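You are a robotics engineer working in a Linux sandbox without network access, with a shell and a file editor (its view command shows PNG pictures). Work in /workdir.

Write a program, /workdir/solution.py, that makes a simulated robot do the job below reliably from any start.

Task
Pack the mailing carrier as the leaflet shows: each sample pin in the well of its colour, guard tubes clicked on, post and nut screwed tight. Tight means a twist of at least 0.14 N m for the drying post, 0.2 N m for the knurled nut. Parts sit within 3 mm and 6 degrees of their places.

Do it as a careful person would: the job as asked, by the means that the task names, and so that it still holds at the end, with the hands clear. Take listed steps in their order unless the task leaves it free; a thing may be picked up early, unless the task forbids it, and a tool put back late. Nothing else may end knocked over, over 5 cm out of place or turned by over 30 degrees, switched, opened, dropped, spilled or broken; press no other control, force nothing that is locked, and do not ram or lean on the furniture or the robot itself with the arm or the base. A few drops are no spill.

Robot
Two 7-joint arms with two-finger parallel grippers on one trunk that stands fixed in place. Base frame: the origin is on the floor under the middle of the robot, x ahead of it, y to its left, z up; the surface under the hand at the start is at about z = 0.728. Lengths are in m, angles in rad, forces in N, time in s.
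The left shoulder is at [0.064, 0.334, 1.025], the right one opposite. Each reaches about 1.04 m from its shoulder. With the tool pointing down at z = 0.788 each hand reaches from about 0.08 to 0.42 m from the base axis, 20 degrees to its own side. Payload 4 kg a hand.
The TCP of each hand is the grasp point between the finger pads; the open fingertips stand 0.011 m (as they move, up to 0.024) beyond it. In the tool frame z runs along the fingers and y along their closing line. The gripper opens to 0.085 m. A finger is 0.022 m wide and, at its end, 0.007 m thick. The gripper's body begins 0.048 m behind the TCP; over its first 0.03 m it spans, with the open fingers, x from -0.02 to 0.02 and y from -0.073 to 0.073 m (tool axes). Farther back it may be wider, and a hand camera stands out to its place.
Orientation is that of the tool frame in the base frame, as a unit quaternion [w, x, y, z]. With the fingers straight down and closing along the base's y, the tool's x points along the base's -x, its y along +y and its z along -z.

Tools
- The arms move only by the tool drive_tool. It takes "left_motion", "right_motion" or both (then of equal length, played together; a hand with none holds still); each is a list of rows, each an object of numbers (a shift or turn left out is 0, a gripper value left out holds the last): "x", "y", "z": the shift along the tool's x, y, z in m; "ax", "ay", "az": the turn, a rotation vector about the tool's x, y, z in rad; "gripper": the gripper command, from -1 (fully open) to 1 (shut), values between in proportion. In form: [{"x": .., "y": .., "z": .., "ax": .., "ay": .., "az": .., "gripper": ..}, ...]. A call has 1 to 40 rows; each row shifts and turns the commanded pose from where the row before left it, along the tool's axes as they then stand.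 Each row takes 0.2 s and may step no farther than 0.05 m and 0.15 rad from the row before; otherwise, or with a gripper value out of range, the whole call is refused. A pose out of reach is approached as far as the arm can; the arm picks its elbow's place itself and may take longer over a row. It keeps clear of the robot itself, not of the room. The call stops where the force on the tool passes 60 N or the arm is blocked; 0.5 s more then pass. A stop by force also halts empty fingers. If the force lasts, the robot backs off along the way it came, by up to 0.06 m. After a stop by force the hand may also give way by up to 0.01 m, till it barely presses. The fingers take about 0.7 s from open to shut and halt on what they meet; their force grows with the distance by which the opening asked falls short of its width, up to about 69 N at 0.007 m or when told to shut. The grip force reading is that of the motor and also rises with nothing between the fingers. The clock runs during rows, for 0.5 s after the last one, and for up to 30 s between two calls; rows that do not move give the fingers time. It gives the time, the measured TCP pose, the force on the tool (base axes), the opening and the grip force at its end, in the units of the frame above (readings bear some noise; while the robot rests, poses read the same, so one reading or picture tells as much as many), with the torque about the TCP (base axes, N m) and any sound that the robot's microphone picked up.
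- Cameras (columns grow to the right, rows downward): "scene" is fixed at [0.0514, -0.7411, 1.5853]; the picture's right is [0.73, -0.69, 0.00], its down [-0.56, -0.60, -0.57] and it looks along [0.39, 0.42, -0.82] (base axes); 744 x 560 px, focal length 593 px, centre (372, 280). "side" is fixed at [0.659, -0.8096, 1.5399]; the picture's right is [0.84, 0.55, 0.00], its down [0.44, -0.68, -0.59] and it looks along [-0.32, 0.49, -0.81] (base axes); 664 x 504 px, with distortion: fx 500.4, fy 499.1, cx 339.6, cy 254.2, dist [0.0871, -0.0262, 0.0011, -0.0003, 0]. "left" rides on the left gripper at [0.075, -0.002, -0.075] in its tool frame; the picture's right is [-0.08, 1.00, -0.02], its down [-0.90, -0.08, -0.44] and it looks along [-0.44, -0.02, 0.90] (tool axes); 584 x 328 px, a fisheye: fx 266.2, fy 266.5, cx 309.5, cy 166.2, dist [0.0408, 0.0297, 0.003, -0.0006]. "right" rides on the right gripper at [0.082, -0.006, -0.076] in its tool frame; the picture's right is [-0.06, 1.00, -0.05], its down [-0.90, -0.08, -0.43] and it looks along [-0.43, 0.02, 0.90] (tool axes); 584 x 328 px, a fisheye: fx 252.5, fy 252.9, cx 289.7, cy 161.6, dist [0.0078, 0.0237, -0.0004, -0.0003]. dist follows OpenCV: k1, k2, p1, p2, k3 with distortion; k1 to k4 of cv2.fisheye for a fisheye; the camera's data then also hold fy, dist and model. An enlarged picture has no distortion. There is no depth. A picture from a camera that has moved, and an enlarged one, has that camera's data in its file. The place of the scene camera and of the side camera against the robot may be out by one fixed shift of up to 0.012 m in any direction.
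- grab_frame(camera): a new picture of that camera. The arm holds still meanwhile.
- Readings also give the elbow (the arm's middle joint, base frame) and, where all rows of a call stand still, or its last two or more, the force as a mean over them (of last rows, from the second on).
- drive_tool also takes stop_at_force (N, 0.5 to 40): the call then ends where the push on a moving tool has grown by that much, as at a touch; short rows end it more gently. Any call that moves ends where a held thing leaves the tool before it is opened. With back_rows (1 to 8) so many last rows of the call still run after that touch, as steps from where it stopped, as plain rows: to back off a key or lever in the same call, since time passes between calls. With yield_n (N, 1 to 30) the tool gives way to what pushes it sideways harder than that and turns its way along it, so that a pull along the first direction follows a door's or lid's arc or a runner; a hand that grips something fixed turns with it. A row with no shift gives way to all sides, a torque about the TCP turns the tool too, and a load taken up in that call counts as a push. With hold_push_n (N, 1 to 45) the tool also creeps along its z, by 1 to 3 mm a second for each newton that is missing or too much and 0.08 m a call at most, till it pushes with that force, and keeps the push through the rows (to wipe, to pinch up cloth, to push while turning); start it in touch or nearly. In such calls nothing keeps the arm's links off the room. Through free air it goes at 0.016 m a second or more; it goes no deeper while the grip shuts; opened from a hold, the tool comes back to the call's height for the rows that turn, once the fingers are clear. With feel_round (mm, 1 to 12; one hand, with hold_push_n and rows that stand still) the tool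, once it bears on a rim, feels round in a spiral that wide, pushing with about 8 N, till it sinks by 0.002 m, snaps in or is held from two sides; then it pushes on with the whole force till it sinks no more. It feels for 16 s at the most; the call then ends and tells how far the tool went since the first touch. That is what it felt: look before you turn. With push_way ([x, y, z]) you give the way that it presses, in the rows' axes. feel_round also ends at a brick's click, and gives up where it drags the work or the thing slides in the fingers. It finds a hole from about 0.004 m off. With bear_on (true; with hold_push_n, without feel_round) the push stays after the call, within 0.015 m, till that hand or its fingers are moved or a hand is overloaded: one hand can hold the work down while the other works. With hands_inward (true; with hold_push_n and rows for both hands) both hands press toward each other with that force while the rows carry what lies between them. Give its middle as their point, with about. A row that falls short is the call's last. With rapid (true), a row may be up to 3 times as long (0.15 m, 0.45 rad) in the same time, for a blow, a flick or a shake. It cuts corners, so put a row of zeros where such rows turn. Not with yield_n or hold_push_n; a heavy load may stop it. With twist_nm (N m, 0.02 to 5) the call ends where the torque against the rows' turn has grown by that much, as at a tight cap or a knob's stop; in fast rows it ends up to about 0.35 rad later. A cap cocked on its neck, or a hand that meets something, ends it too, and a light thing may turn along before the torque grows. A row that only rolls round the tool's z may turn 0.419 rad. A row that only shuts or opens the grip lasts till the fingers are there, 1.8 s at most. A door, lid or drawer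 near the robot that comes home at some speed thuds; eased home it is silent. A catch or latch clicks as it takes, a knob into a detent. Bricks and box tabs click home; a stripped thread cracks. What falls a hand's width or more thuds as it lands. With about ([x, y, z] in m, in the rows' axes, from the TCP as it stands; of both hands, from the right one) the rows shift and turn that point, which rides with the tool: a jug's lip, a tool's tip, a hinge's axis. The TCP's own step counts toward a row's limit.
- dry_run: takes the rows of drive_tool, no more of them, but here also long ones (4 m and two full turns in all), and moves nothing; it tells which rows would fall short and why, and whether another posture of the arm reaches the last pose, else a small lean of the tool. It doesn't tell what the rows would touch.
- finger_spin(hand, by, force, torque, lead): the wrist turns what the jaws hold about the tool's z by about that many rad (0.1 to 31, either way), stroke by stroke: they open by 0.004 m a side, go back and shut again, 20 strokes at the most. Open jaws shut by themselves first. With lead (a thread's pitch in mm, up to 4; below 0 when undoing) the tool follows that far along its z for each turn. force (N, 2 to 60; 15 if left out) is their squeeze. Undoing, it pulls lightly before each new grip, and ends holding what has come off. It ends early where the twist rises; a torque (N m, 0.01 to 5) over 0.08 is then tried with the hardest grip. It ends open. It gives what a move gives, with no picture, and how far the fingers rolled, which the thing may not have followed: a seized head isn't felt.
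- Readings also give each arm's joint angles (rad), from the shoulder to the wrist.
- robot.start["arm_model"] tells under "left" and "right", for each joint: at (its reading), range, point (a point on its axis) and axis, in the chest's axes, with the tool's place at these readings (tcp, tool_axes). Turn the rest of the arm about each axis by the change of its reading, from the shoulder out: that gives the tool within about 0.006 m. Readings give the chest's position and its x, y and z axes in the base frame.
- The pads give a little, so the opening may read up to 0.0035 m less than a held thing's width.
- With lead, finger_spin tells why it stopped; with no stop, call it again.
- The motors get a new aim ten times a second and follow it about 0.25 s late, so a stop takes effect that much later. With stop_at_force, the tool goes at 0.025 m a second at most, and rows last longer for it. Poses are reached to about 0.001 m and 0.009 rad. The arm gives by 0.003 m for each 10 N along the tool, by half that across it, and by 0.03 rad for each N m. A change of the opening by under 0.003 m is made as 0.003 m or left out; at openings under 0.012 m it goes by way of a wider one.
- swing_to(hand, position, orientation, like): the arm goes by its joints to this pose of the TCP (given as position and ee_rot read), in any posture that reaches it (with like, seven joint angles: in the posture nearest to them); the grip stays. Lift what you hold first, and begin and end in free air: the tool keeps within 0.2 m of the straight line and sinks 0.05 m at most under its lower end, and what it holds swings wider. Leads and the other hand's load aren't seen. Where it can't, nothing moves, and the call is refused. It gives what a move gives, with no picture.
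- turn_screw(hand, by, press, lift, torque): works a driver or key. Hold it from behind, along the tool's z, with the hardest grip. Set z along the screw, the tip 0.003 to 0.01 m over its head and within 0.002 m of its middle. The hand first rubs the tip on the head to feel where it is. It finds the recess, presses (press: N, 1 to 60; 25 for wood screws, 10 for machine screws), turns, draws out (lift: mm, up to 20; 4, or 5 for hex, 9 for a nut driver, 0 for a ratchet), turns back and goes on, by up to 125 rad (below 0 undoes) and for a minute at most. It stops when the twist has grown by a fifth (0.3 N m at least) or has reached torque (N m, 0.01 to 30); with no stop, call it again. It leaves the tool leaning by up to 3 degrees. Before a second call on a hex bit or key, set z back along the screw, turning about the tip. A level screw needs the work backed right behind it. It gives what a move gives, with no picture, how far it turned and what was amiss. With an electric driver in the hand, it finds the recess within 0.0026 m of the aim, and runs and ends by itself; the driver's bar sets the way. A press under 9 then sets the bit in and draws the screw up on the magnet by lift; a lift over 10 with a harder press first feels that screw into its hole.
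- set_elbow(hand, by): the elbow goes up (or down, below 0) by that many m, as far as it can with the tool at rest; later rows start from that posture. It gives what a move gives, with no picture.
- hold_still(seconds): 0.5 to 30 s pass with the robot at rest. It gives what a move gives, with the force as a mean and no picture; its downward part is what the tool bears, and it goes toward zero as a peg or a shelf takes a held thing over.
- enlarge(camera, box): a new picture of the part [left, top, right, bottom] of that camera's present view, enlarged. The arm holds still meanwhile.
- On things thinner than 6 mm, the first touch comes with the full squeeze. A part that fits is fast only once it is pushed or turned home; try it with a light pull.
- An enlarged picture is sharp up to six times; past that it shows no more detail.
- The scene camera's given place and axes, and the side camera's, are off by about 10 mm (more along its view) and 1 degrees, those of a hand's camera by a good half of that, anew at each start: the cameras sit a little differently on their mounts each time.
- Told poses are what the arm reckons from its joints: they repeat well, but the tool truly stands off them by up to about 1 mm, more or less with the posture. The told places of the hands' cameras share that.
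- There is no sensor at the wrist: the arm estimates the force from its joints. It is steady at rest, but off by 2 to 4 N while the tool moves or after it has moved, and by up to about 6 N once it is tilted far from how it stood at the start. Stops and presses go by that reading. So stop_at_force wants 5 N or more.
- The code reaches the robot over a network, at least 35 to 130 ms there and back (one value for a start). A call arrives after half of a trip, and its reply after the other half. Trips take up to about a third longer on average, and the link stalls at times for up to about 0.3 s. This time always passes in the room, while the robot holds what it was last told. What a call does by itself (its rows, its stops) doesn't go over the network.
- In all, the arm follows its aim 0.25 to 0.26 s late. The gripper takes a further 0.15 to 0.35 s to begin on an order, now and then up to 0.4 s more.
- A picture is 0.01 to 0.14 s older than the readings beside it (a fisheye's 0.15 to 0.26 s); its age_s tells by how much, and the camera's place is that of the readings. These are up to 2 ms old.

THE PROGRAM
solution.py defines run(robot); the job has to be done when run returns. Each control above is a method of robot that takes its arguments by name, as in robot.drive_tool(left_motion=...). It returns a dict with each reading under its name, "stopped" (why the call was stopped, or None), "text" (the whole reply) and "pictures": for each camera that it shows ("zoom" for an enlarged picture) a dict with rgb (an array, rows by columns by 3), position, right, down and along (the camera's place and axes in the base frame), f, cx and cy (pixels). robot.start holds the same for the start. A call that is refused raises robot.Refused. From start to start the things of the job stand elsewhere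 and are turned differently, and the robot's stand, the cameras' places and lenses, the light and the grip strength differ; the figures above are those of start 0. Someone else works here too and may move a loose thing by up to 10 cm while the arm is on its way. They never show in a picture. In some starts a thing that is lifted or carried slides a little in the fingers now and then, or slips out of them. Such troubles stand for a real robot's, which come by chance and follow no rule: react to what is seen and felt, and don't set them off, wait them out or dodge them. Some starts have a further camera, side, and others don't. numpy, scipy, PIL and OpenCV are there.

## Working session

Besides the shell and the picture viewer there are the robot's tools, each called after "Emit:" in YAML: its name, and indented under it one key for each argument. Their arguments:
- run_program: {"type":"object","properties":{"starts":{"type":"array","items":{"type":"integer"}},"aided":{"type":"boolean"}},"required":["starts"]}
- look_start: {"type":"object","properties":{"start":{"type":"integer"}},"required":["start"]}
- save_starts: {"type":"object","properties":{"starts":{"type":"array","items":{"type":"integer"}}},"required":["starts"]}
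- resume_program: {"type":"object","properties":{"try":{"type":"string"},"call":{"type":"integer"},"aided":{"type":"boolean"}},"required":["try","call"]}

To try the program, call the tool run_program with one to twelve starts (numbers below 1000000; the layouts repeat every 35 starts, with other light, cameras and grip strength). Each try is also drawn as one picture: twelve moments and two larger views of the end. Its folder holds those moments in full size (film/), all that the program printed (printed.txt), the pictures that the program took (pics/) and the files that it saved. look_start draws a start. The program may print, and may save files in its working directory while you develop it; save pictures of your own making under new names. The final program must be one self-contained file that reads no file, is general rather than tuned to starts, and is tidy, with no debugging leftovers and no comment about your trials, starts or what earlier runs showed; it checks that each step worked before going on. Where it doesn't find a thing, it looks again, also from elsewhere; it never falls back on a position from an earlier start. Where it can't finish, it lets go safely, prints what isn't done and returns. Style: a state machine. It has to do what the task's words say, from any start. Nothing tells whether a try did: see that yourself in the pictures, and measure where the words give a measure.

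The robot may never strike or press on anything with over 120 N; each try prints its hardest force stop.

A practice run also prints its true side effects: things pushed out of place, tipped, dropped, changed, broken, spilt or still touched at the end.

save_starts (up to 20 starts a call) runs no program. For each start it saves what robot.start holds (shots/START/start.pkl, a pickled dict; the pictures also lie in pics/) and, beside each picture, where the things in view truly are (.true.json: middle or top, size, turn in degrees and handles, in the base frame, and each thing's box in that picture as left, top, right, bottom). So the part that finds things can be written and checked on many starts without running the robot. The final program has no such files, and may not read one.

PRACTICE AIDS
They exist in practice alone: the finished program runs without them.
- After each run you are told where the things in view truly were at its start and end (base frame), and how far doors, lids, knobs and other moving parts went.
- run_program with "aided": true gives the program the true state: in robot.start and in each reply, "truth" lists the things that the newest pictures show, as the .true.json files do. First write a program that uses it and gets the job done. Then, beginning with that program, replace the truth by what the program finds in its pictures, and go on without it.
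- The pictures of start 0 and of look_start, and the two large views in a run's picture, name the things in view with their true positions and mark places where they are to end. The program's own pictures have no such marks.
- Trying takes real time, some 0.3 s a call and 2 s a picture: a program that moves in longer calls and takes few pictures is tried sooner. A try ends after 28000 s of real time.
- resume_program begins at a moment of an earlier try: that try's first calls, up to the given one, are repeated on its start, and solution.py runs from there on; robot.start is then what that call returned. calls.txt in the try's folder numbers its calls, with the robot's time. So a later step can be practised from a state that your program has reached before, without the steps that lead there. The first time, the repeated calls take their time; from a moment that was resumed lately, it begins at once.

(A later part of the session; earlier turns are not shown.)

```bash
cd /workdir && cat src/10_head.py src/20_shapes.py
```

```text
"""Packs the mailing carrier: pins, guard tubes, drying post, cover, washer and nut.

Every part is a solid of revolution, so one edge fitter measures them all: on the table, in the
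fingers and on the carrier. The hand cameras are calibrated on the carrier's base, which also gives
the size of the kit and the height of the table. Everything else in the way is mapped by stereo.
The state machine that does the job is the class Packer at the end of this file.
"""
import itertools
from dataclasses import dataclass, replace
from functools import cached_property, partial

import cv2
import numpy as np
from scipy.optimize import least_squares
from scipy.spatial import cKDTree
from scipy.spatial.transform import Rotation

MM = 1e-3
DEG = np.pi / 180
UP = np.array([0.0, 0.0, 1.0])
ROUGH_TABLE_HEIGHT = 0.73
LEAFLET_HEIGHT = 0.27
WIDE_OPEN = 0.085
HOVER = 0.07


class Setback(Exception):
    """A step did not work; the state machine decides what to do about it."""


# ---------------------------------------------------------------------------------------------
# Geometry
# ---------------------------------------------------------------------------------------------

def length(v):
    return np.linalg.norm(v, axis=-1)


def unit(v):
    return v / np.maximum(length(v), 1e-12)[..., None]


def flat(v):
    return v * [1.0, 1.0, 0.0]


def near_any(point, places, distance):
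    return any(length(flat(point - place)) < distance for place in places)


def heading(azimuth):
    return np.stack([np.cos(azimuth), np.sin(azimuth), np.zeros_like(azimuth)], axis=-1)


def azimuth_of(v):
    return np.arctan2(v[..., 1], v[..., 0])


def around(count):
    return np.arange(count) * 2 * np.pi / count


def wrapped(angle):
    return (angle + np.pi) % (2 * np.pi) - np.pi


def angle_between(a, b):
    return np.arctan2(length(np.cross(a, b)), a @ b)


def on_level(eye, points, level):
    """Where the lines from eye through the points cross the level plane of that height."""
    return eye + (points - eye) * (level - eye[..., 2:]) / (points - eye)[..., 2:]


def turn(rotation_vector):
    return cv2.Rodrigues(np.asarray(rotation_vector, float))[0]


def turn_vector(matrix):
    return Rotation.from_matrix(matrix).as_rotvec()


def turn_onto(a, b):
    """The smallest rotation that takes the direction a to the direction b."""
    axis = np.cross(a, b)
    if length(axis) < 1e-9:
        axis = np.cross(a, [0.6, 0.8, 0.1])
    return turn(unit(axis) * angle_between(a, b))


@dataclass(frozen=True, eq=False)
class Pose:
    p: np.ndarray
    R: np.ndarray

    @property
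    def axis(self):
        return self.R[:, 2]

    @property
    def upright(self):
        return self.axis[2] > 0.7

    @property
    def lying(self):
        return abs(self.axis[2]) <= 0.7

    def close_to(self, other):
        return length(self.p - other.p) < 0.1 and length(turn_vector(self.R.T @ other.R)) < 0.3

    def outward(self, points):
        return points @ self.R.T + self.p

    def inward(self, points):
        return (points - self.p) @ self.R

    def __matmul__(self, other):
        return Pose(self.outward(other.p), self.R @ other.R)

    def inverse(self):
        return Pose(-self.p @ self.R, self.R.T)

    def shifted(self, by):
        return Pose(self.p + by, self.R)

    def turned(self, matrix, about):
        return Pose(about + matrix @ (self.p - about), matrix @ self.R)

    def rolled(self, angle):
        return Pose(self.p, self.R @ turn(UP * angle))

    def toward(self, other, share):
        return Pose(self.p + share * (other.p - self.p),
                    self.R @ turn(share * turn_vector(self.R.T @ other.R)))


# ---------------------------------------------------------------------------------------------
# Shapes of the parts and of the hand
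# ---------------------------------------------------------------------------------------------

class Lathe:
    """A solid of revolution about z, from (radius, height) corners that run bottom to top."""

    def __init__(self, outside, bore=(), at=(0, 0, 0), scale=MM):
        self.outside = np.array(outside, float) * scale
        self.bore = np.array(bore, float).reshape(-1, 2) * scale
        self.at = np.array(at, float) * scale
        self.radius = self.outside[:, 0].max()

    def scaled(self, scale):
        return Lathe(self.outside, self.bore, self.at, scale)

    def contains(self, points):
        x, y, z = np.moveaxis(points - self.at, -1, 0)
        r = np.hypot(x, y)
        inside = (r < self.radius) & (z > self.outside[0, 1]) & (z < self.outside[-1, 1])
        r, z = r[inside], z[inside]
        solid = r < np.interp(z, self.outside[:, 1], self.outside[:, 0]) - 0.03 * MM
        if len(self.bore):
            solid &= r > np.interp(z, self.bore[:, 1], self.bore[:, 0]) + 0.03 * MM
        inside[inside] = solid
        return inside

    def edges(self, eye):
        """Points and tangents of the corner circles, and of the flanks as seen from eye."""
        points, tangents = [], []
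        for r, z in np.vstack([self.outside, self.bore]):
            if r > 2 * MM:
                angles = around(int(18 * np.sqrt(r / MM)))
                points.append(r * heading(angles) + z * UP)
                tangents.append(heading(angles + np.pi / 2))
        to_eye = flat(eye - self.at)
        for (r, low), (upper_r, high) in itertools.pairwise(self.outside):
            if r == upper_r and r < length(to_eye) and high - low > 2 * MM:
                heights = np.arange(low + 0.5 * MM, high, 0.8 * MM)
                for side in (-1, 1):
                    foot = r * heading(azimuth_of(to_eye) + side * np.arccos(r / length(to_eye)))
                    points.append(foot + heights[:, None] * UP)
                    tangents.append(np.tile(UP, (len(heights), 1)))
        return np.vstack(points) + self.at, np.vstack(tangents)

    def skin(self):
        """Points all over the outside, a few millimetres apart."""
        step = 3 * MM if self.radius < 20 * MM else 6 * MM
        corners = np.vstack([self.outside, [0.0, self.outside[-1, 1]]])
        rings = [ring for a, b in itertools.pairwise(corners)
                 for ring in np.linspace(a, b, int(length(b - a) / step) + 1, endpoint=False)]
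        return np.vstack([r * heading(around(int(6.3 * r / step) + 1)) + z * UP
                          for r, z in rings]) + self.at


class Shape:
    """A part: lathes with parallel axes. Its origin is the middle of its foot."""

    SIGHT_STEPS = np.geomspace(0.4 * MM, 110 * MM, 26)

    def __init__(self, *lathes):
        self.lathes = lathes
        self.radius = max(lathe.radius for lathe in lathes)
        self.height = max(lathe.outside[-1, 1] + lathe.at[2] for lathe in lathes)
        self.middle = UP * self.height / 2
        self.reach = np.hypot(self.radius, self.height / 2)

    def scaled(self, scale):
        return Shape(*(lathe.scaled(scale) for lathe in self.lathes))

    def joined(self, other, at):
        return Shape(*self.lathes, *(Lathe(lathe.outside, lathe.bore, lathe.at + at, 1.0)
                                     for lathe in other.lathes))

    @cached_property
    def skin(self):
        return np.vstack([lathe.skin() for lathe in self.lathes])

    def envelops(self, points, margin):
        x, y, z = np.moveaxis(points - self.middle, -1, 0)
        return (np.hypot(x, y) < self.radius + margin) & (np.abs(z) < self.height / 2 + 2 * margin)

    def contains(self, points):
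        return np.any([lathe.contains(points) for lathe in self.lathes], axis=0)

    def hides(self, points, eye):
        sight = points[:, None] + unit(eye - points)[:, None] * self.SIGHT_STEPS[:, None]
        within = self.envelops(sight, 0.0)
        within[within] = self.contains(sight[within])
        return within.any(axis=1)

    def edges(self, pose, eye):
        """The edges that show from eye when the shape stands at pose."""
        eye = pose.inward(eye)
        points, tangents = map(np.vstack, zip(*(lathe.edges(eye) for lathe in self.lathes)))
        shown = ~self.hides(points, eye)
        return pose.outward(points[shown]), tangents[shown] @ pose.R.T

    def footing(self, pose):
        """The spot under the middle, level with the lowest point."""
        return flat(pose.outward(self.middle)) + UP * pose.outward(self.skin)[:, 2].min()

    def resting(self, R, spot):
        """The pose with that turn and that footing."""
        return Pose(spot - self.footing(Pose(np.zeros(3), R)), R)


WELL_CIRCLE, WELL_FLOOR, WELL_TOP = 45.0, 19.7, 29.5

SHAPES = {
    "base": Shape(
        Lathe([(69.95, 1.1), (69.95, 14.7), (60.9, 14.7), (60.9, 18.2), (59.5, WELL_FLOOR),
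               (3.7, WELL_FLOOR), (3.7, 31.1), (2.8, 32.5)]),
        *(Lathe([(12.62, WELL_FLOOR), (12.62, WELL_TOP)],
                bore=[(7.74, WELL_FLOOR), (7.74, 28.5), (8.86, WELL_TOP)],
                at=WELL_CIRCLE * heading(angle)) for angle in around(6))),
    "pin": Shape(Lathe([(6.6, 0), (7.55, 1), (7.55, 9.85), (11.25, 9.85), (11.25, 19.7), (7.97, 19.7),
                        (7.97, 25.4), (6.85, 26.5), (1.5, 26.5), (1.5, 32), (0.56, 32), (0.56, 45)])),
    "tube": Shape(Lathe([(11.2, 0), (11.2, 28.2), (11.2, 32.55), (10.23, 33.5)])),
    "post": Shape(Lathe([(12.14, 0), (12.14, 15.1), (12.14, 51.1), (12.14, 70.4), (3.7, 70.4),
                         (3.7, 107.7), (2.8, 108.9)])),
    "cover": Shape(Lathe([(64.7, 0), (64.7, 77.4), (17.8, 77.4), (17.8, 93)], bore=[(4.4, 77.4), (4.4, 93)])),
    "washer": Shape(Lathe([(13.03, 0), (13.03, 8.35)],
                          bore=[(5.15, 0), (4.16, 0.8), (4.16, 7.55), (5.15, 8.35)])),
    "nut": Shape(Lathe([(9, 0), (9, 4.5), (13.9, 4.5), (13.9, 17.5)], bore=[(4.15, 0), (4.15, 17.5)])),
}


def fingertip(opening):
    """How far the fingertips stand beyond the TCP; the fingers swing on links."""
    return np.sqrt(0.05715 ** 2 - (opening / 2 - 0.0055) ** 2) - 0.033


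def hand_boxes(opening, camera):
    """Boxes (low corner, high corner) in the tool frame that enclose the hand. Pads come first."""
    half, tip = opening / 2 / MM, fingertip(opening) / MM
    finger = [((-11, 0, -38), (11, 7.5, 0)), ((-8, 7.5, -42), (8, 14, -6.5)),
              ((-15, 0, -62), (15, 33, -40)), ((-19, 0, -82), (19, 42, -58))]
    one = np.array(finger) + [0, half, tip]
    both = np.stack([one, np.sort(one * [1, -1, 1], axis=1)], axis=1).reshape(-1, 2, 3)
    body = [((-20, -72, -105), (20, 72, -48)), ((-39, -39, -170), (39, 39, -103)),
            ((-47, -47, -360), (47, 47, -170)), ((-58, -20, -125), (-32, 20, -85)),
            ((38, -48, -172), (88, 48, -138)), camera / MM + [(-22, -19, -40), (22, 19, 5)]]
    return np.vstack([both, body]) * MM


def box_gaps(points, boxes):
    """For each box, the distance to the nearest of the points."""
    if not len(points):
        return np.full(len(boxes), np.inf)
    points, boxes = points.astype(np.float32).T[None], boxes.astype(np.float32)[..., None]
    beyond = np.maximum(np.maximum(boxes[:, 0] - points, points - boxes[:, 1]), 0)
    return np.sqrt((beyond * beyond).sum(axis=1).min(axis=1))
```

```bash
cd /workdir && cat src/30_vision.py src/40_search.py src/45_stereo.py
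```

```text
# ---------------------------------------------------------------------------------------------
# Measuring in pictures
# ---------------------------------------------------------------------------------------------

def camera_pose(data):
    axes = np.column_stack([data["right"], data["down"], data["along"]])
    return Pose(np.array(data["position"], float), Rotation.from_matrix(axes).as_matrix())


def lens_pixels(data, rays):
    """Where directions in a camera's own axes fall in its picture."""
    x, y, z = np.moveaxis(rays, -1, 0)
    if data.get("model") == "fisheye":
        across = np.maximum(np.hypot(x, y), 1e-12)
        angle = np.arctan2(across, z)
        gain = angle * np.polyval([*data["dist"][::-1], 1.0], angle ** 2) / across
    else:
        gain = 1 / np.maximum(z, 1e-6)
        if data.get("model") == "radial":
            squared = np.minimum((x * x + y * y) * gain ** 2, 1.0)
            gain = gain * (1 + data["dist"][0] * squared + data["dist"][1] * squared ** 2)
    return np.stack([x * gain * data["f"] + data["cx"] - 0.5,
                     y * gain * data.get("fy", data["f"]) + data["cy"] - 0.5], axis=-1)


def sample(image, pixels):
    return cv2.remap(image, pixels.astype(np.float32), None, cv2.INTER_LINEAR,
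                     borderMode=cv2.BORDER_REPLICATE)


class Picture:
    """A picture with the pose of its camera and, for a hand's camera, the hand that blocks the view."""

    def __init__(self, data, camera, tool=None, boxes=()):
        self.data, self.camera, self.tool, self.boxes = data, camera, tool, boxes
        self.rgb = np.ascontiguousarray(data["rgb"])
        self.size = np.array(self.rgb.shape[1::-1])

    @cached_property
    def smooth(self):
        return cv2.GaussianBlur(self.rgb.astype(np.float32), (0, 0), 0.8)

    @cached_property
    def grain(self):
        """The step between neighbouring pixels that noise alone makes."""
        return max(float(np.median(length(np.diff(self.smooth[::4], axis=1)))), 0.3)

    def pixels(self, points):
        return lens_pixels(self.data, self.camera.inward(points))

    def pixel_size(self, point):
        return self.camera.inward(point)[2] / self.data["f"]

    def shows(self, points, margin=3):
        """Whether points lie in the picture and are not behind the hand."""
        pixels = self.pixels(points)
        shown = ((pixels > margin) & (pixels < self.size - 1 - margin)).all(axis=-1)
        if len(self.boxes):
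            eye = self.tool.inward(self.camera.p)
            sight = self.tool.inward(points) - eye + 1e-12
            for low, high in self.boxes:
                a, b = (low - eye) / sight, (high - eye) / sight
                enter, leave = np.minimum(a, b).max(axis=-1), np.maximum(a, b).min(axis=-1)
                shown &= (enter > leave) | (enter > 1) | (leave < 0)
        return shown

    def plan_view(self, centre, half, cell):
        """The picture laid on the level plane through centre: rows run along y, columns along x."""
        steps = np.arange(-round(half / cell), round(half / cell) + 1) * cell
        points = centre + np.stack([*np.meshgrid(steps, steps), np.zeros((len(steps),) * 2)], -1)
        blur = 0.45 * cell / self.pixel_size(centre)
        image = cv2.GaussianBlur(self.smooth, (0, 0), blur) if blur > 0.8 else self.smooth
        return sample(image, self.pixels(points)), points

    def nearest_edges(self, pixels, normals, window):
        """For each pixel, how far along its normal the likeliest edge lies, and how distinct it is."""
        steps = np.linspace(-1, 1, 2 * int(2 * window + 3) + 1) * int(2 * window + 3) / 2
        line = pixels[:, None] + normals[:, None] * steps[:, None]
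        aside = (normals[:, ::-1] * [1.5, -1.5])[:, None]
        left, middle, right = (sample(self.smooth, line + k * aside) for k in (-1, 0, 1))
        profile = (left + middle + right) / 3
        slope = length(profile[:, 2:] - profile[:, :-2])
        skew = length(right - left)[:, 2:-2] / 3
        before, here, after = slope[:, :-2], slope[:, 1:-1], slope[:, 2:]
        peak = (here > before) & (here >= after) & (here > 1.6 * self.grain) & (here > 2 * skew)
        distinct = peak * here / (here + 3 * self.grain)
        best = np.argmax(distinct * np.exp(-(steps[2:-2] / window) ** 2), axis=1)
        at = np.arange(len(pixels)), best
        bend = np.minimum(before[at] - 2 * here[at] + after[at], -1e-6)
        return steps[2:-2][best] + np.clip(0.25 * (before[at] - after[at]) / bend, -1, 1), distinct[at]


@dataclass
class Fit:
    pose: Pose
    support: float
    shown: float


def match_edges(picture, shape, pose, screens, window):
    """The shape's edges that should show, and by how many windows the picture's lie off them."""
    points, tangents = shape.edges(pose, picture.camera.p)
    shown = picture.shows(points)
    for screen in screens:
        shown &= ~screen.hides(points, picture.camera.p)
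    if shown.sum() < 20:
        return None
    points, tangents = points[shown], tangents[shown]
    pixels = picture.pixels(points)
    normals = unit(picture.pixels(points + 1e-5 * tangents) - pixels)[:, ::-1] * [1, -1]
    offsets, distinct = picture.nearest_edges(pixels, normals, window)
    slopes = np.stack([((picture.pixels(points + 1e-5 * way) - pixels) * normals).sum(axis=1) / 1e-5
                       for way in np.eye(3)], axis=1)
    return points, slopes / window, offsets / window, distinct, shown


def fit_pose(picture, shape, guess, play, axes=np.eye(3), search=2.5 * MM, screens=()):
    """Moves the shape from guess until its edges lie on those in the picture.

    play holds how far it may plausibly be shifted along, and turned about, the three axes.
    screens are parts that may stand in front of it.
    """
    pose, moved, firmness = guess, np.zeros(6), np.diag(1 / np.square(play))
    size = picture.pixel_size(guess.outward(shape.middle)) if picture else 0.0
    for stage in (0, 0.2, 0.4, 0.6, 0.8, 1, 1):
        reach = search ** (1 - stage) * (0.3 * MM) ** stage
        match = size > 0 and match_edges(picture, shape, pose, screens, max(reach / size, 1.5 ** (2 - stage)))
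        if not match:
            return Fit(guess, 0.0, 0.0)
        points, slopes, offsets, distinct, shown = match
        middle = pose.outward(shape.middle)
        jacobian = np.hstack([slopes @ axes, np.cross(points - middle, slopes) @ axes])
        misses = offsets
        for spread in np.linspace(0.7, 0.25, 5):
            weighted = jacobian.T * distinct ** 2 / (spread ** 2 + misses ** 2) / 8
            step = np.linalg.solve(weighted @ jacobian + firmness, weighted @ offsets - firmness @ moved)
            misses = offsets - jacobian @ step
        pose = pose.turned(turn(axes @ step[3:]), middle).shifted(axes @ step[:3])
        moved += step
    return Fit(pose, float(np.mean((distinct > 0) & (np.abs(misses) < 0.6))), float(shown.mean()))


def best_fit(picture, shape, guesses, play, enough=0.85, **options):
    """Fits from one guess after another, until a fit has support enough."""
    fits = []
    for guess in guesses:
        fits.append(fit_pose(picture, shape, guess, play, **options))
        if fits[-1].support > enough:
            break
    return max(fits, key=lambda fit: fit.support)


# ---------------------------------------------------------------------------------------------
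# Finding things in pictures
# ---------------------------------------------------------------------------------------------

STANDING = [np.eye(3)]
LYING = [turn_onto(UP, axis) for axis in heading(around(36))]
LEANING = [turn_onto(UP, unit(axis + UP * rise)) for axis in heading(around(24)) for rise in (-0.45, 0.45, 1.2)]
UPSIDE_DOWN = [turn([np.pi, 0, 0])]


def edge_directions(image, grain):
    """Per pixel, the doubled angle of the edge's normal as a vector; it is short where no edge is."""
    gx, gy = (cv2.Sobel(image, -1, *order) / 8 for order in ((1, 0), (0, 1)))
    xx, yy, xy = ((a * b).sum(axis=2) for a, b in ((gx, gx), (gy, gy), (gx, gy)))
    scale = xx + yy + (1.5 * grain) ** 2 + 0.2 * cv2.GaussianBlur(xx + yy, (0, 0), 3)
    return (xx - yy) / scale, 2 * xy / scale


def likely_poses(picture, shape, turns, centre, half):
    """Poses of the shape, resting within half of centre, at which its outline matches; best first."""
    eye, cell = picture.camera.p, max(0.7 * MM, shape.radius / 55, picture.pixel_size(centre))
    poses = [shape.resting(R, centre) for R in turns]
    outlines = [shape.edges(pose, eye) for pose in poses]

    def nearness(heights, level):
        return np.exp(-((heights - level) / (9 * MM)) ** 2)

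    heights = outlines[0][0][:, 2]
    anchor = flat(centre) + UP * max(heights[::10], key=lambda level: nearness(heights, level).sum())
    plan, places = picture.plan_view(anchor, half + shape.reach + 8 * MM, cell)
    fields, scores = edge_directions(plan, picture.grain), []
    for points, tangents in outlines:
        laid = on_level(eye, points, anchor[2])
        along = azimuth_of(on_level(eye, points + 1e-4 * tangents, anchor[2]) - laid)
        weights = nearness(points[:, 2], anchor[2])
        columns, rows = np.round((laid - anchor)[:, :2] / cell).astype(int).T
        reach = np.abs([columns, rows]).max()
        kernels = np.zeros((2, 2 * reach + 1, 2 * reach + 1), np.float32)
        for kernel, wave in zip(kernels, (np.cos, np.sin)):
            np.add.at(kernel, (rows + reach, columns + reach), -wave(2 * along) * weights / weights.sum())
        scores.append(sum(cv2.filter2D(image, -1, kernel, borderType=cv2.BORDER_CONSTANT)
                          for image, kernel in zip(fields, kernels)))
    best = np.max(scores, axis=0) * (np.abs(places - anchor).max(axis=2) < half)
    peaks = zip(*np.nonzero((best > 0.33) & (best == cv2.dilate(best, np.ones((13, 13))))))
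    return [(best[at], poses[np.argmax([score[at] for score in scores])].shifted(places[at] - anchor))
            for at in sorted(peaks, key=lambda at: -best[at])]


def spot_carrier(picture, shape, centre, half, levels, sixths=1):
    """Finds the base at one of the levels above centre, trying so many sixths of a turn."""
    turns = [turn(UP * yaw) for yaw in around(48)[:8 * sixths]]
    matches = [match for level in levels
               for match in likely_poses(picture, shape, turns, centre + UP * level, half)[:2]]
    for _, guess in sorted(matches, key=lambda match: -match[0])[:4]:
        fit = fit_pose(picture, shape, guess, [0.02] * 3 + [0.02, 0.02, 0.2], search=3.5 * MM)
        if fit.support > 0.6 and fit.shown > 0.5:
            return fit.pose
    return None


def facing(picture, pose, radius, height):
    """Points of a ring round a part's axis, on the side that the camera sees."""
    side = azimuth_of(pose.inward(picture.camera.p))
    return pose.outward(radius * heading(side + np.linspace(-1, 1, 15)) + UP * height)


def cap_evidence(picture, tube, pose):
    """On what share of its girth a tube at that pose shows a white cap next to its clear body."""
    rings = np.array([facing(picture, pose, tube.radius, share * tube.height)
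                      for share in (0.94, 0.88, 0.79, 0.68)])
    if picture.shows(rings).mean() < 0.6:
        return 0.0
    red = sample(picture.smooth, picture.pixels(rings))[..., 0]
    return float(np.mean(red[:2].min(axis=0) > 1.04 * red[2:].max(axis=0) + 2))


def mouth_evidence(picture, tube, pose):
    """How plainly the top of a standing tube shows the ring of its wall, as a share of its brightness."""
    rings = np.linspace(0.5, 0.84, 9)[:, None, None] * tube.radius * heading(around(96))
    colours = sample(picture.smooth, picture.pixels(pose.outward(rings + UP * tube.height * pose.upright)))
    sectors = colours.reshape(9, 8, 12, 3).mean(axis=2)
    bends = length(sectors[4:] - 2 * sectors[2:-2] + sectors[:-4]).max(axis=0)
    return float(np.median(bends) / length(colours).mean())


def fit_resting(picture, shape, guess, thorough=False, screens=()):
    """Measures a part that rests at about guess: plumb or level, unless the picture says otherwise."""
    axis = unit(flat(guess.axis)) if guess.lying else UP * np.sign(guess.axis[2])
    square = guess.turned(turn_onto(guess.axis, axis), guess.outward(shape.middle))
    offsets = [np.zeros(3), *(2 * MM * heading(around(6) + azimuth_of(axis)) if thorough else ())]
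    options = {"search": (1.5 if guess.lying else 2.5) * MM, "screens": screens}
    shifts = [6 * MM, 6 * MM, 8 * MM]
    held = best_fit(picture, shape, map(square.shifted, offsets), shifts + [1e-4, 1e-4, 0.2], **options)
    if held.support > 0.9:
        return held
    free = best_fit(picture, shape, [guess, held.pose][:1 + thorough], shifts + [0.2] * 3, **options)
    return free if free.support > held.support + 0.07 else held


def fit_held(picture, shape, in_hand, squash):
    """Measures a part between the fingers, squashed across them by that share of its width."""
    tool = picture.tool
    pinch, pressed = tool.outward(UP * 0.018), np.eye(3) - squash * np.outer(tool.R[:, 1], tool.R[:, 1])
    guesses = ((tool @ in_hand).turned(pressed @ turn(tool.R[:, 1] * swing * DEG), pinch).shifted(-UP * slide * MM)
               for swing in sorted(range(-32, 33, 8), key=abs) for slide in (0, 3, -3, 6, 9))
    fit = best_fit(picture, shape, guesses, [4 * MM, 1 * MM, 4 * MM, 0.01, 0.2, 0.01], 0.7, axes=tool.R)
    relaxed = fit.pose.turned(np.linalg.inv(pressed), pinch)
    return replace(fit, pose=Pose(relaxed.p, turn(turn_vector(relaxed.R))))


def fit_lying_tube(picture, tube, guess, screens):
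    """Finds the cap's end of a tube that lies at about guess, and measures the tube. None if no cap shows."""
    def capped(pose):
        return cap_evidence(picture, tube, pose)

    ends = (guess, guess @ Pose(UP * tube.height, UPSIDE_DOWN[0]))
    guess = max((end.shifted(end.axis * slide * MM) for slide in sorted(range(-6, 7), key=abs) for end in ends),
                key=capped)
    fit = fit_resting(picture, tube, guess, True, screens) if capped(guess) > 0.4 else None
    return fit if fit and capped(fit.pose) > 0.55 else None


def tint(picture, shape, pose, points):
    """The hue (degrees) and saturation of those of the shape's points that show; NaN if none does."""
    points = pose.outward(points[~shape.hides(points, pose.inward(picture.camera.p))])
    points = points[picture.shows(points)]
    if len(points) < 5:
        return np.nan, np.nan
    hue, saturation, _ = cv2.cvtColor(sample(picture.smooth, picture.pixels(points)[None]) / 255,
                                      cv2.COLOR_RGB2HSV)[0].T
    vivid = saturation >= np.median(saturation)
    return middle_hue(hue[vivid]), float(np.median(saturation[vivid]))


def middle_hue(hues):
    """The median of hues, with the seam of the colour circle laid at cyan, which no part has."""
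    return np.nanmedian((np.asarray(hues) + 180) % 360 - 180, axis=0)


def well_hues(picture, shape, pose):
    return np.array([tint(picture, shape, pose, well.skin())[0] for well in shape.lathes[1:7]])


def hue_gap(a, b):
    return np.abs((np.subtract(a, b) + 180) % 360 - 180)


# ---------------------------------------------------------------------------------------------
# Mapping what else is in the way
# ---------------------------------------------------------------------------------------------

def relief(pictures, centre, half):
    """Points on the edges of all that stands round centre, by stereo from three places above it."""
    eye = pictures[0].camera.p
    cell = (eye[2] - centre[2]) / 400
    plans, seen = [], []
    for picture in pictures:
        plan, places = picture.plan_view(centre, half, cell)
        plan = np.log(plan + 25)
        plans.append(plan - cv2.GaussianBlur(plan, (0, 0), 2.5))
        coarse = cv2.erode(picture.shows(places[::4, ::4]).astype(np.float32), np.ones((5, 5)))
        seen.append(cv2.resize(coarse, plan.shape[:2], interpolation=cv2.INTER_NEAREST))

    def energy(image):
        return cv2.blur(cv2.transform(image * image, np.ones((1, 3))), (7, 7))

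    strength = energy(plans[0])
    noise = np.percentile(strength, 40)
    slope = sum(cv2.Sobel(plans[0], -1, *order) ** 2 for order in ((1, 0), (0, 1))).sum(axis=2)
    rows, columns = np.nonzero((strength > 10 * noise) & (seen[0] > 0)
                               & (slope > 0.7 * cv2.dilate(slope, np.ones((5, 5)))))
    baselines = [(picture.camera.p - eye)[:2] / cell for picture in pictures[1:]]
    parallaxes = np.arange(-0.7, 1.9, 1 / length(baselines).max())
    costs = np.empty((len(parallaxes), len(rows)), np.float32)
    for cost, parallax in zip(costs, parallaxes):
        total, views = 0.05, 0.05
        for plan, shown, baseline in zip(plans[1:], seen[1:], baselines):
            shift = np.column_stack([np.eye(2), baseline * parallax])
            other, shown = (cv2.warpAffine(image, shift, plan.shape[:2]) for image in (plan, shown))
            unlike = energy(other - plans[0])[rows, columns] / (strength + energy(other))[rows, columns]
            total += np.minimum(unlike, 1.0) * (shown[rows, columns] > 0.99)
            views += shown[rows, columns] > 0.99
        cost[:] = total / views
    best, each = np.clip(costs.argmin(axis=0), 1, len(costs) - 2), np.arange(len(rows))
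    before, here, after = (costs[best + k, each] for k in (-1, 0, 1))
    rival = np.where(np.abs(np.arange(len(costs))[:, None] - best) > 3, costs, 2.0).min(axis=0)
    parallax = np.interp(best + 0.5 * (before - after) / np.maximum(before - 2 * here + after, 1e-3),
                         np.arange(len(costs)), parallaxes)
    points = (eye + (places[rows, columns] - eye) / (1 + parallax[:, None]))[(here < 0.22) & (rival > here + 0.13)]
    points = points[cKDTree(points).query_ball_point(points, 6 * MM, return_length=True) >= 10]
    points = points[np.unique(np.round(points / (3 * MM)), axis=0, return_index=True)[1]]
    return points[cKDTree(points).query_ball_point(points, 0.025, return_length=True) >= 12]


def leaflet_sheet(points, table):
    """Finds the leaning sheet among the points. Returns points all over it and its level direction."""
    high = points[points[:, 2] > table + 0.03]
    if len(high) < 60:
        return None
    triples = np.random.default_rng(0).choice(high, (400, 3))
    normals = unit(np.cross(triples[:, 1] - triples[:, 0], triples[:, 2] - triples[:, 0]))
    near = np.abs(high @ normals.T - (triples[:, 0] * normals).sum(axis=1)) < 6 * MM
    near &= (np.abs(normals[:, 2]) > 0.1) & (np.abs(normals[:, 2]) < 0.8)
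    sheet = high[near[:, near.sum(axis=0).argmax()]]
    if len(sheet) < 60:
        return None
    middle = sheet.mean(axis=0)
    normal = np.linalg.svd(sheet - middle, full_matrices=False)[2][2]
    along = unit(np.cross(normal, UP))
    slope = np.cross(along, normal)
    spread = np.sort((sheet - middle) @ along)
    run = max(np.split(spread, np.nonzero(np.diff(spread) > 0.07)[0] + 1), key=len)
    return np.array([middle + along * side + slope * (table + height - middle[2]) / slope[2]
                     for side in np.arange(run[0] - 0.015, run[-1] + 0.02, 0.01)
                     for height in np.arange(0.004, LEAFLET_HEIGHT, 0.008)]), along
```

```bash
cd /workdir && cat src/50_arm.py src/60_cell.py src/70_calib.py
```

```text
# ---------------------------------------------------------------------------------------------
# The arms
# ---------------------------------------------------------------------------------------------

class Chain:
    """An arm reduced to shoulder, elbow and wrist: close enough to plan postures with."""

    LOW = np.array([-1.9, -0.6, -3.0, 0.36, -1.4, -1.9, -2.45])
    HIGH = np.array([1.5, 2.05, 3.0, 2.35, 1.4, 1.9, 2.45])

    def __init__(self, model, chest):
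        link, points, axes = Pose(np.array(chest), np.eye(3)), [], []
        for angle, point, axis in zip(model["at"], np.array(model["point"]), np.array(model["axis"])):
            points.append(link.outward(point))
            axes.append(link.R @ unit(axis))
            link = link.turned(turn(-angle * axes[-1]), points[-1])
        stretched = link @ Pose(np.array(model["tcp"]), np.array(model["tool_axes"]).T)
        self.axes = np.round(axes)
        self.signs = self.axes.sum(axis=1)
        self.shoulder = flat(points[0]) + UP * points[1][2]
        self.links = np.diff([points[1][2], points[3][2], points[5][2], stretched.p[2]])
        self.stretched = Rotation.from_matrix(stretched.R).as_matrix()
        self.failed_postures = []

    def forward(self, joints):
        p, R = self.shoulder, np.eye(3)
        for index, (angle, axis) in enumerate(zip(joints, self.axes)):
            R = R @ turn(angle * axis)
            if index % 2:
                p = p + R[:, 2] * self.links[index // 2]
        return Pose(p, R @ self.stretched)

    def joint_path(self, start, goal, count):
        """Joint angles from start to goal. The wrist bends over to its other side untwisted, or it would flip."""
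        path = np.linspace(start, goal, count)
        if start[5] * goal[5] < 0:
            low, high = sorted((start, goal), key=lambda joints: joints[5])
            twist = np.interp(path[:, 5], [low[5], low[5] / 3, high[5] / 3, high[5]], [low[4], 0, 0, high[4]])
            limit = max(self.HIGH[6], abs(start[6]))
            path[:, 6] = np.clip(path[:, 6] + (path[:, 4] - twist) * np.cos(path[:, 5]), -limit, limit)
            path[:, 4] = twist
        return path

    def posture(self, tool):
        """Elbow-up joint angles for the pose, with room left to the joints' ends, or None."""
        upper, fore, hand = self.links
        wrist = tool.p - hand * tool.axis - self.shoulder
        span = length(wrist)
        bend = (span ** 2 - upper ** 2 - fore ** 2) / (2 * upper * fore)
        if abs(bend) > 1:
            return None
        swing, elbow = azimuth_of(wrist), np.arccos(bend)
        lean = np.arccos(wrist[2] / span) - np.arctan2(fore * np.sin(elbow), upper + fore * bend)
        rest = (turn(UP * swing) @ turn([0, lean + elbow, 0])).T @ tool.R @ self.stretched.T
        side = np.copysign(1, rest[0, 2])
        joints = self.signs * [swing, lean, 0, elbow, azimuth_of(side * rest[:, 2]),
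                               side * np.arccos(np.clip(rest[2, 2], -1, 1)),
                               np.arctan2(side * rest[2, 1], -side * rest[2, 0])]
        locked = abs(joints[5]) < 0.35 and abs(joints[4]) > 0.9
        return None if locked or (joints < self.LOW).any() or (joints > self.HIGH).any() else joints

    def strain(self, *tools):
        """How awkward the poses are for the arm; infinite when one is out of reach."""
        worst = 0.0
        for tool in tools:
            joints = self.posture(tool)
            if joints is None or any(np.abs(joints - failed).max() < 0.3 for failed in self.failed_postures):
                return np.inf
            share = (2 * joints - self.LOW - self.HIGH) / (self.HIGH - self.LOW)
            worst = max(worst, float((share ** 6).sum()))
        return worst


class Arm:
    """One arm with its gripper and camera."""

    def __init__(self, robot, side):
        self.robot, self.side = robot, side
        self.chain = Chain(robot.start["arm_model"][side], robot.start["chest position"])
        self.lens = robot.start["pictures"][side]
        self.aim = self.load = self.in_hand = None
        self.pressing, self.sounds = False, ""
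        self.note(robot.start)
        self.mounts = [self.tool.inverse() @ camera_pose(self.lens)]
        self.told_mount = self.mounts[0]
        self.correction = Pose(np.zeros(3), np.eye(3))

    @property
    def mount(self):
        """Where the camera truly sits in the tool frame."""
        return self.told_mount @ self.correction

    @property
    def tangled(self):
        """Whether the upper arm or the forearm has turned over."""
        return np.abs(self.joints[[2, 4]]).max() > 1.8

    def boxes(self, opening=None):
        return hand_boxes(self.opening if opening is None else opening, self.mount.p)

    def note(self, reply):
        """Takes in a reply's readings. The commanded pose is not told, so it is tracked from them."""
        position, quaternion, joints, force, moment, self.opening, self.squeeze = (
            np.array(reply[f"{self.side}_{name}"]) for name in
            ("position", "ee_rot", "joint angles", "force", "moment", "opening", "finger_force"))
        self.reply, self.joints, self.force, self.moment = reply, joints, force, moment
        self.tool = Pose(position, Rotation.from_quat(np.roll(quaternion, -1)).as_matrix())
        on_track = (self.aim is not None and length(self.aim.p - position) < 1.8 * MM
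                    and length(turn_vector(self.aim.R.T @ self.tool.R)) < 0.014)
        self.aim = self.aim.toward(self.tool, 0.35) if on_track else self.tool
        self.sounds += "".join(line for line in reply["text"].splitlines() if "heard" in line)
        self.settled = False
        return reply

    def settle(self):
        if not self.settled:
            self.note(self.command("hold_still", seconds=0.5))
            self.settled = True

    def command(self, name, **arguments):
        try:
            return getattr(self.robot, name)(**arguments)
        except self.robot.Refused as refusal:
            raise Setback(f"{name} was refused: {refusal}") from refusal

    def drive(self, rows, **options):
        """Plays the rows. Returns whether they all ran."""
        for first in range(0, len(rows), 40):
            chunk = rows[first:first + 40]
            reply = self.command("drive_tool", **{f"{self.side}_motion": chunk}, **options)
            for row in chunk:
                self.aim = self.aim @ Pose(np.array([row.get(k, 0.0) for k in ("x", "y", "z")]),
                                           turn([row.get(k, 0.0) for k in ("ax", "ay", "az")]))
            self.note(reply)
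            if reply["stopped"] or "out of reach" in reply["text"]:
                return False
        return True

    def rows_through(self, poses, step, turn_step=0.14):
        """Evenly paced rows along the line from the commanded pose through the poses."""
        poses = [self.aim, *poses]
        marks = np.cumsum([0] + [max(length(b.p - a.p) / step, length(turn_vector(a.R.T @ b.R)) / turn_step,
                                     1e-6) for a, b in itertools.pairwise(poses)])
        places = np.interp(np.linspace(0, marks[-1], int(np.ceil(marks[-1])) + 1), marks, range(len(poses)))
        stops = [poses[i].toward(poses[i + 1], place - i)
                 for place, i in zip(places, np.minimum(places.astype(int), len(poses) - 2))]
        steps = (a.inverse() @ b for a, b in itertools.pairwise(stops))
        return [dict(zip(("x", "y", "z", "ax", "ay", "az"), map(float, [*s.p, *turn_vector(s.R)])))
                for s in steps]

    def move(self, *poses, step=0.03, **options):
        return self.drive(self.rows_through(poses, step), **options)

    def rise(self, height, step=0.03):
        if not self.move(self.aim.shifted(UP * height), step=step) and self.reply["stopped"]:
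            raise Setback(self.reply["stopped"])

    @staticmethod
    def roll_rows(angle, step):
        count = int(np.ceil(abs(angle) / step))
        return [{"az": float(angle / count)} for _ in range(count)]

    def press(self, push, rows=()):
        """Presses straight down with that force, plays the rows and reads the load at rest."""
        self.pressing = True
        self.drive([{}] * 4 + list(rows) + [{}] * 2, hold_push_n=push, push_way=(-self.tool.R[2]).tolist())

    def ease_off(self):
        """Takes the push off; else the hand would lunge once the fingers open."""
        if self.pressing:
            self.press(4)
            self.pressing = False

    def swing(self, pose):
        """Goes to the pose by the joints, into the plain posture. Returns whether the robot would."""
        quaternion = np.roll(Rotation.from_matrix(pose.R).as_quat(), 1)
        try:
            self.note(self.robot.swing_to(hand=self.side, position=pose.p.tolist(), orientation=quaternion.tolist(),
                                          like=self.chain.posture(pose).tolist()))
        except self.robot.Refused:
            return False
        return True

    def lift_elbow(self):
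        if abs(self.joints[2]) > 0.5:
            self.note(self.command("set_elbow", hand=self.side, by=0.3))

    @staticmethod
    def grip_row(opening):
        return {"gripper": float(np.clip(1 - 2 * opening / WIDE_OPEN, -1, 1))}

    def grip(self, opening):
        self.drive([self.grip_row(opening)])

    def look(self, point, radius):
        """An enlarged picture of the ball around point, or None if the camera does not see it."""
        self.settle()
        ray = (self.tool @ self.mount).inward(point)
        aside = np.tan(np.arcsin(min(radius / length(ray), 0.8))) * heading(around(12))
        rim = lens_pixels(self.lens, (aside + UP) @ turn_onto(UP, unit(ray)).T)
        size = np.array(self.lens["rgb"].shape[1::-1])
        low, high = np.clip(rim.min(axis=0), 0, size), np.clip(rim.max(axis=0), 0, size)
        if angle_between(ray, UP) > 58 * DEG or (high - low).min() < 0.4 * np.ptp(rim, axis=0).min():
            return None
        half = np.maximum((high - low) / 2, size[0] / 12)
        middle = np.clip((low + high) / 2, half, size - half)
        box = [int(round(edge)) for edge in (*(middle - half), *(middle + half))]
        data = self.command("enlarge", camera=self.side, box=box)["pictures"]["zoom"]
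        self.mounts.append(self.tool.inverse() @ camera_pose(data))
        self.told_mount = self.told_mount.toward(self.mounts[-1], 1 / len(self.mounts))
        return self.posed(data, self.opening)

    def posed(self, data, opening):
        told = camera_pose(data)
        return Picture(data, told @ self.correction, told @ self.told_mount.inverse(),
                       self.boxes(opening)[:9])

    def drawn_back(self, azimuth, reach):
        """The pose high over the table, fingers down, that far from the shoulder."""
        return Pose(flat(self.chain.shoulder) + reach * heading(azimuth) + UP * (ROUGH_TABLE_HEIGHT + 0.33),
                    tool_turn(azimuth, 0.0))

    def viewpoint(self, point, azimuth, tilt, distance, aside=0.0):
        """The tool pose that shows point clear of the fingers, aside rad off the picture's middle."""
        R = tool_turn(azimuth + azimuth_of(point - self.chain.shoulder), tilt)
        return Pose(point - R @ self.mount.outward(turn([0.18, aside, 0]) @ UP * distance), R)


def tool_turn(azimuth, tilt):
    """Fingers down with the camera toward azimuth; a positive tilt raises the camera's side."""
    x = heading(azimuth)
    return np.column_stack([x, np.cross(x, UP), -UP]) @ turn([0, tilt, 0])


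# ---------------------------------------------------------------------------------------------
# The work cell: what stands where, and how the arms get about in it
# ---------------------------------------------------------------------------------------------

@dataclass(eq=False)
class Part:
    """A part. well is, for a pin, the number of the well of its colour.

    support tells how well it showed when last looked for; with none, it is merely kept clear of.
    """
    kind: str
    shape: Shape
    pose: Pose
    well: int | None = None
    support: float = 1.0

    @property
    def sort(self):
        return self.kind, self.well

    @property
    def middle(self):
        return self.pose.outward(self.shape.middle)

    @property
    def footing(self):
        return self.shape.footing(self.pose)

    @property
    def skin(self):
        return self.pose.outward(self.shape.skin)

    def hides(self, points, eye):
        return self.shape.hides(self.pose.inward(points), self.pose.inward(eye))

    def envelops(self, points, margin):
        return self.shape.envelops(self.pose.inward(points), margin)

    def overlaps(self, other):
        return any(a.envelops(np.vstack([b.skin, b.middle]), -2 * MM).any() for a, b in ((self, other), (other, self)))

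    def bears(self, other):
        """Whether the other part touches this one from above without lying inside it."""
        core = self.pose.inward(0.8 * other.skin + 0.2 * other.middle)
        return (core[:, 2].min() > 0 and self.shape.contains(core).mean() < 0.2
                and cKDTree(self.skin).query(other.skin)[0].min() < 7 * MM)


class Cell:
    """The robot's two arms and its knowledge of the table."""

    def __init__(self, robot):
        self.arms = [Arm(robot, "right"), Arm(robot, "left")]
        self.table = ROUGH_TABLE_HEIGHT
        self.carrier = None
        self.parts = []
        self.clutter = self.unknown_ground()

    def unknown_ground(self):
        """Stand-in obstacles until the table is mapped: low things anywhere, the leaflet behind."""
        points = np.array([(x, y, self.table + 0.125) for x in np.arange(0.2, 1.2, 0.015)
                           for y in np.arange(-0.7, 0.7, 0.015)])
        if self.carrier is None:
            return points + UP * 0.08
        away = flat(points - self.carrier.pose.p)
        rise = np.clip((length(away) - 0.09) / np.tan(20 * DEG), 0.125, LEAFLET_HEIGHT) - 0.125
        points[:, 2] += rise * (np.abs(azimuth_of(away)) < 95 * DEG)
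        return points[length(away) > 0.09]

    def obstacles(self, without=None):
        return np.vstack([self.clutter] + [part.skin for part in (self.carrier, *self.parts)
                                           if part and part is not without])

    def gaps(self, tool, boxes, obstacles):
        """For each box of a hand at that pose, the distance to the obstacles and to the table."""
        upward = tool.R[2]
        lowest = tool.p[2] + np.minimum(boxes[:, 0] * upward, boxes[:, 1] * upward).sum(axis=1)
        points = tool.inward(obstacles[obstacles[:, 2] > lowest.min() - 0.03])
        near = ((points > boxes[:, 0].min(axis=0) - 0.03) & (points < boxes[:, 1].max(axis=0) + 0.03))
        return np.minimum(box_gaps(points[near.all(axis=1)], boxes), 0.03), lowest - self.table

    def route(self, arm, goal, joints, boxes, obstacles):
        """The lowest clear way to goal. A long one follows the joints, so that the wrist never winds up."""
        count = 2 + int(max(np.abs(joints - arm.joints).max() / 0.08, length(goal.p - arm.aim.p) / 0.012))
        shares = np.linspace(0, 1, count)
        if goal.close_to(arm.aim):
            poses = [arm.aim.toward(goal, share) for share in shares]
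        else:
            model = list(map(arm.chain.forward, arm.chain.joint_path(arm.joints, joints, count)))
            first, last = model[0].inverse() @ arm.aim, model[-1].inverse() @ goal
            poses = [pose @ first.toward(last, share) for pose, share in zip(model, shares)]
        heights = np.linspace(arm.aim.p[2], goal.p[2], count)
        for i, pose in enumerate(poses):
            from_end = min(length(flat(pose.p - end.p)) + 0.1 * length(turn_vector(end.R.T @ pose.R))
                           for end in (arm.aim, goal))
            margin = min(0.02, 0.4 * from_end)
            while margin > 0.5 * MM and np.min(self.gaps(
                    Pose(flat(pose.p) + UP * heights[i], pose.R), boxes, obstacles)) < margin:
                heights[i] += 0.01
        heights = np.minimum(np.maximum.accumulate(heights), np.maximum.accumulate(heights[::-1])[::-1])
        heights = np.max([heights, np.r_[heights[1:], 0], np.r_[0, heights[:-1]]], axis=0)
        return [Pose(flat(pose.p) + UP * z, pose.R) for pose, z in zip(poses, heights)] + [goal]

    def travel(self, arm, goal, opening=None):
        """Takes the hand to goal through free air, with the other arm out of the way."""
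        for other in self.arms:
            if other is not arm:
                self.park(other)
        self.go(arm, goal, opening)

    def go(self, arm, goal, opening=None):
        joints = arm.chain.posture(goal)
        if joints is None:
            raise Setback("a pose is out of the arm's reach")
        boxes = arm.boxes(max(arm.opening, opening or 0.0))
        if arm.load:
            skin = arm.in_hand.outward(arm.load.shape.skin)
            boxes = np.vstack([boxes, [[skin.min(axis=0), skin.max(axis=0)]]])
        for afresh in (arm.tangled and not goal.close_to(arm.aim), True):
            if afresh:
                self.untangle(arm)
            route = self.route(arm, goal, joints, boxes, self.obstacles(arm.load))
            rows = arm.rows_through(route, 0.03 if arm.load else 0.04)
            if opening is not None:
                rows[0].update(arm.grip_row(opening))
            if arm.drive(rows):
                arm.lift_elbow()
                return
            if arm.reply["stopped"]:
                raise Setback(arm.reply["stopped"])
        arm.chain.failed_postures.append(joints)
        raise Setback("the arm did not get to its goal")

    def untangle(self, arm):
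        """Lifts the hand clear of everything and swings the arm back into a plain posture, if there is a way."""
        arm.rise(max(self.table + LEAFLET_HEIGHT + 0.03 - arm.aim.p[2], 0.0))
        azimuth = np.clip(azimuth_of(arm.tool.p - arm.chain.shoulder), -40 * DEG, 40 * DEG)
        for reach in (0.42, 0.33, 0.5):
            if arm.swing(arm.drawn_back(azimuth, reach)):
                break

    def park(self, arm):
        """Draws an arm back in front of its own shoulder, out of the other's way."""
        rest = arm.drawn_back(np.sign(arm.chain.shoulder[1]) * 25 * DEG, 0.28)
        if length(arm.tool.p - rest.p) > 0.02:
            self.go(arm, rest)

    def viewpoints(self, arm, point, tilts, distances, asides=(0.0,)):
        """Reachable, clear tool poses from which the arm's camera looks at point."""
        obstacles, boxes = self.obstacles(), arm.boxes()
        for view in itertools.product(wrapped(around(12)), np.multiply(tilts, DEG), distances, asides):
            pose = arm.viewpoint(point, *view)
            if arm.chain.strain(pose) < 1.5 and np.min(self.gaps(pose, boxes, obstacles)) > 0.015:
                yield pose

    def look_down(self, point, distance, favourite=None):
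        """Brings whichever camera does it best over point. Returns that arm, or None if none can."""
        def cost(choice):
            arm, pose = choice
            return (4 * angle_between(pose.outward(arm.mount.p) - point, UP) + arm.chain.strain(pose)
                    + 0.1 * np.abs(arm.chain.posture(pose) - arm.joints).max()
                    + 0.6 * length(pose.p - arm.tool.p) - 2 * (arm is favourite))

        choices = [(arm, pose) for arm in self.arms if not (arm.load and arm.load.kind == "cover")
                   for pose in self.viewpoints(arm, point, (-15, 0, 15, 30, 45), [distance])]
        if not choices:
            return None
        arm, pose = min(choices, key=cost)
        self.travel(arm, pose, None if arm.load else WIDE_OPEN)
        return arm


# ---------------------------------------------------------------------------------------------
# Calibration on the base
# ---------------------------------------------------------------------------------------------

def telling_views(arm, point, poses, count):
    """Picks the poses that together tell most about the camera's mount and the kit's size."""
    def information(pose):
        camera = pose @ arm.mount
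        sight = point - camera.p
        slopes = np.hstack([camera.R * 5 * MM, np.cross(camera.R.T, sight).T * 0.003,
                            np.eye(3) * 0.02, sight[:, None] * 0.02]) / (0.3 * MM)
        return slopes.T @ slopes

    left, known, chosen = {pose: information(pose) for pose in poses}, np.eye(10), []
    while left and len(chosen) < count:
        chosen.append(max(left, key=lambda pose: np.linalg.slogdet(known + left[pose])[1]))
        known = known + left.pop(chosen[-1])
    return sorted(chosen, key=lambda pose: arm.chain.posture(pose)[6], reverse=bool(arm.joints[6] > 0))


def solve_mounts(sightings, guess):
    """Finds the corrections of both cameras, the base's pose and the factor on the kit's size.

    sightings holds, for each arm, pairs of the told camera pose and the base's pose seen from it.
    """
    def unpack(x):
        corrections = [Pose(row[:3], turn(row[3:])) for row in x[:12].reshape(2, 6)]
        yaw = azimuth_of(guess.R[:, 0]) + x[15]
        return corrections, Pose(guess.p + x[12:15], turn(UP * yaw)), 1 + x[16]

    def misses(x):
        corrections, base, factor = unpack(x)
        rows = [x[:12] / np.tile(np.repeat([6 * MM, 0.01], 3), 2), x[17:] / (0.4 * MM)]
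        for pairs, correction, offset in zip(sightings, corrections, (x[17:], -x[17:])):
            for told, seen in pairs:
                found = told @ correction @ Pose(seen.p * factor, seen.R)
                rows += [(found.p - base.p - offset) / (0.25 * MM), turn_vector(found.R @ base.R.T) / 0.0015]
        return np.concatenate(rows)

    return unpack(least_squares(misses, np.zeros(20), loss="soft_l1", f_scale=2.0, x_scale=1e-3).x)
```

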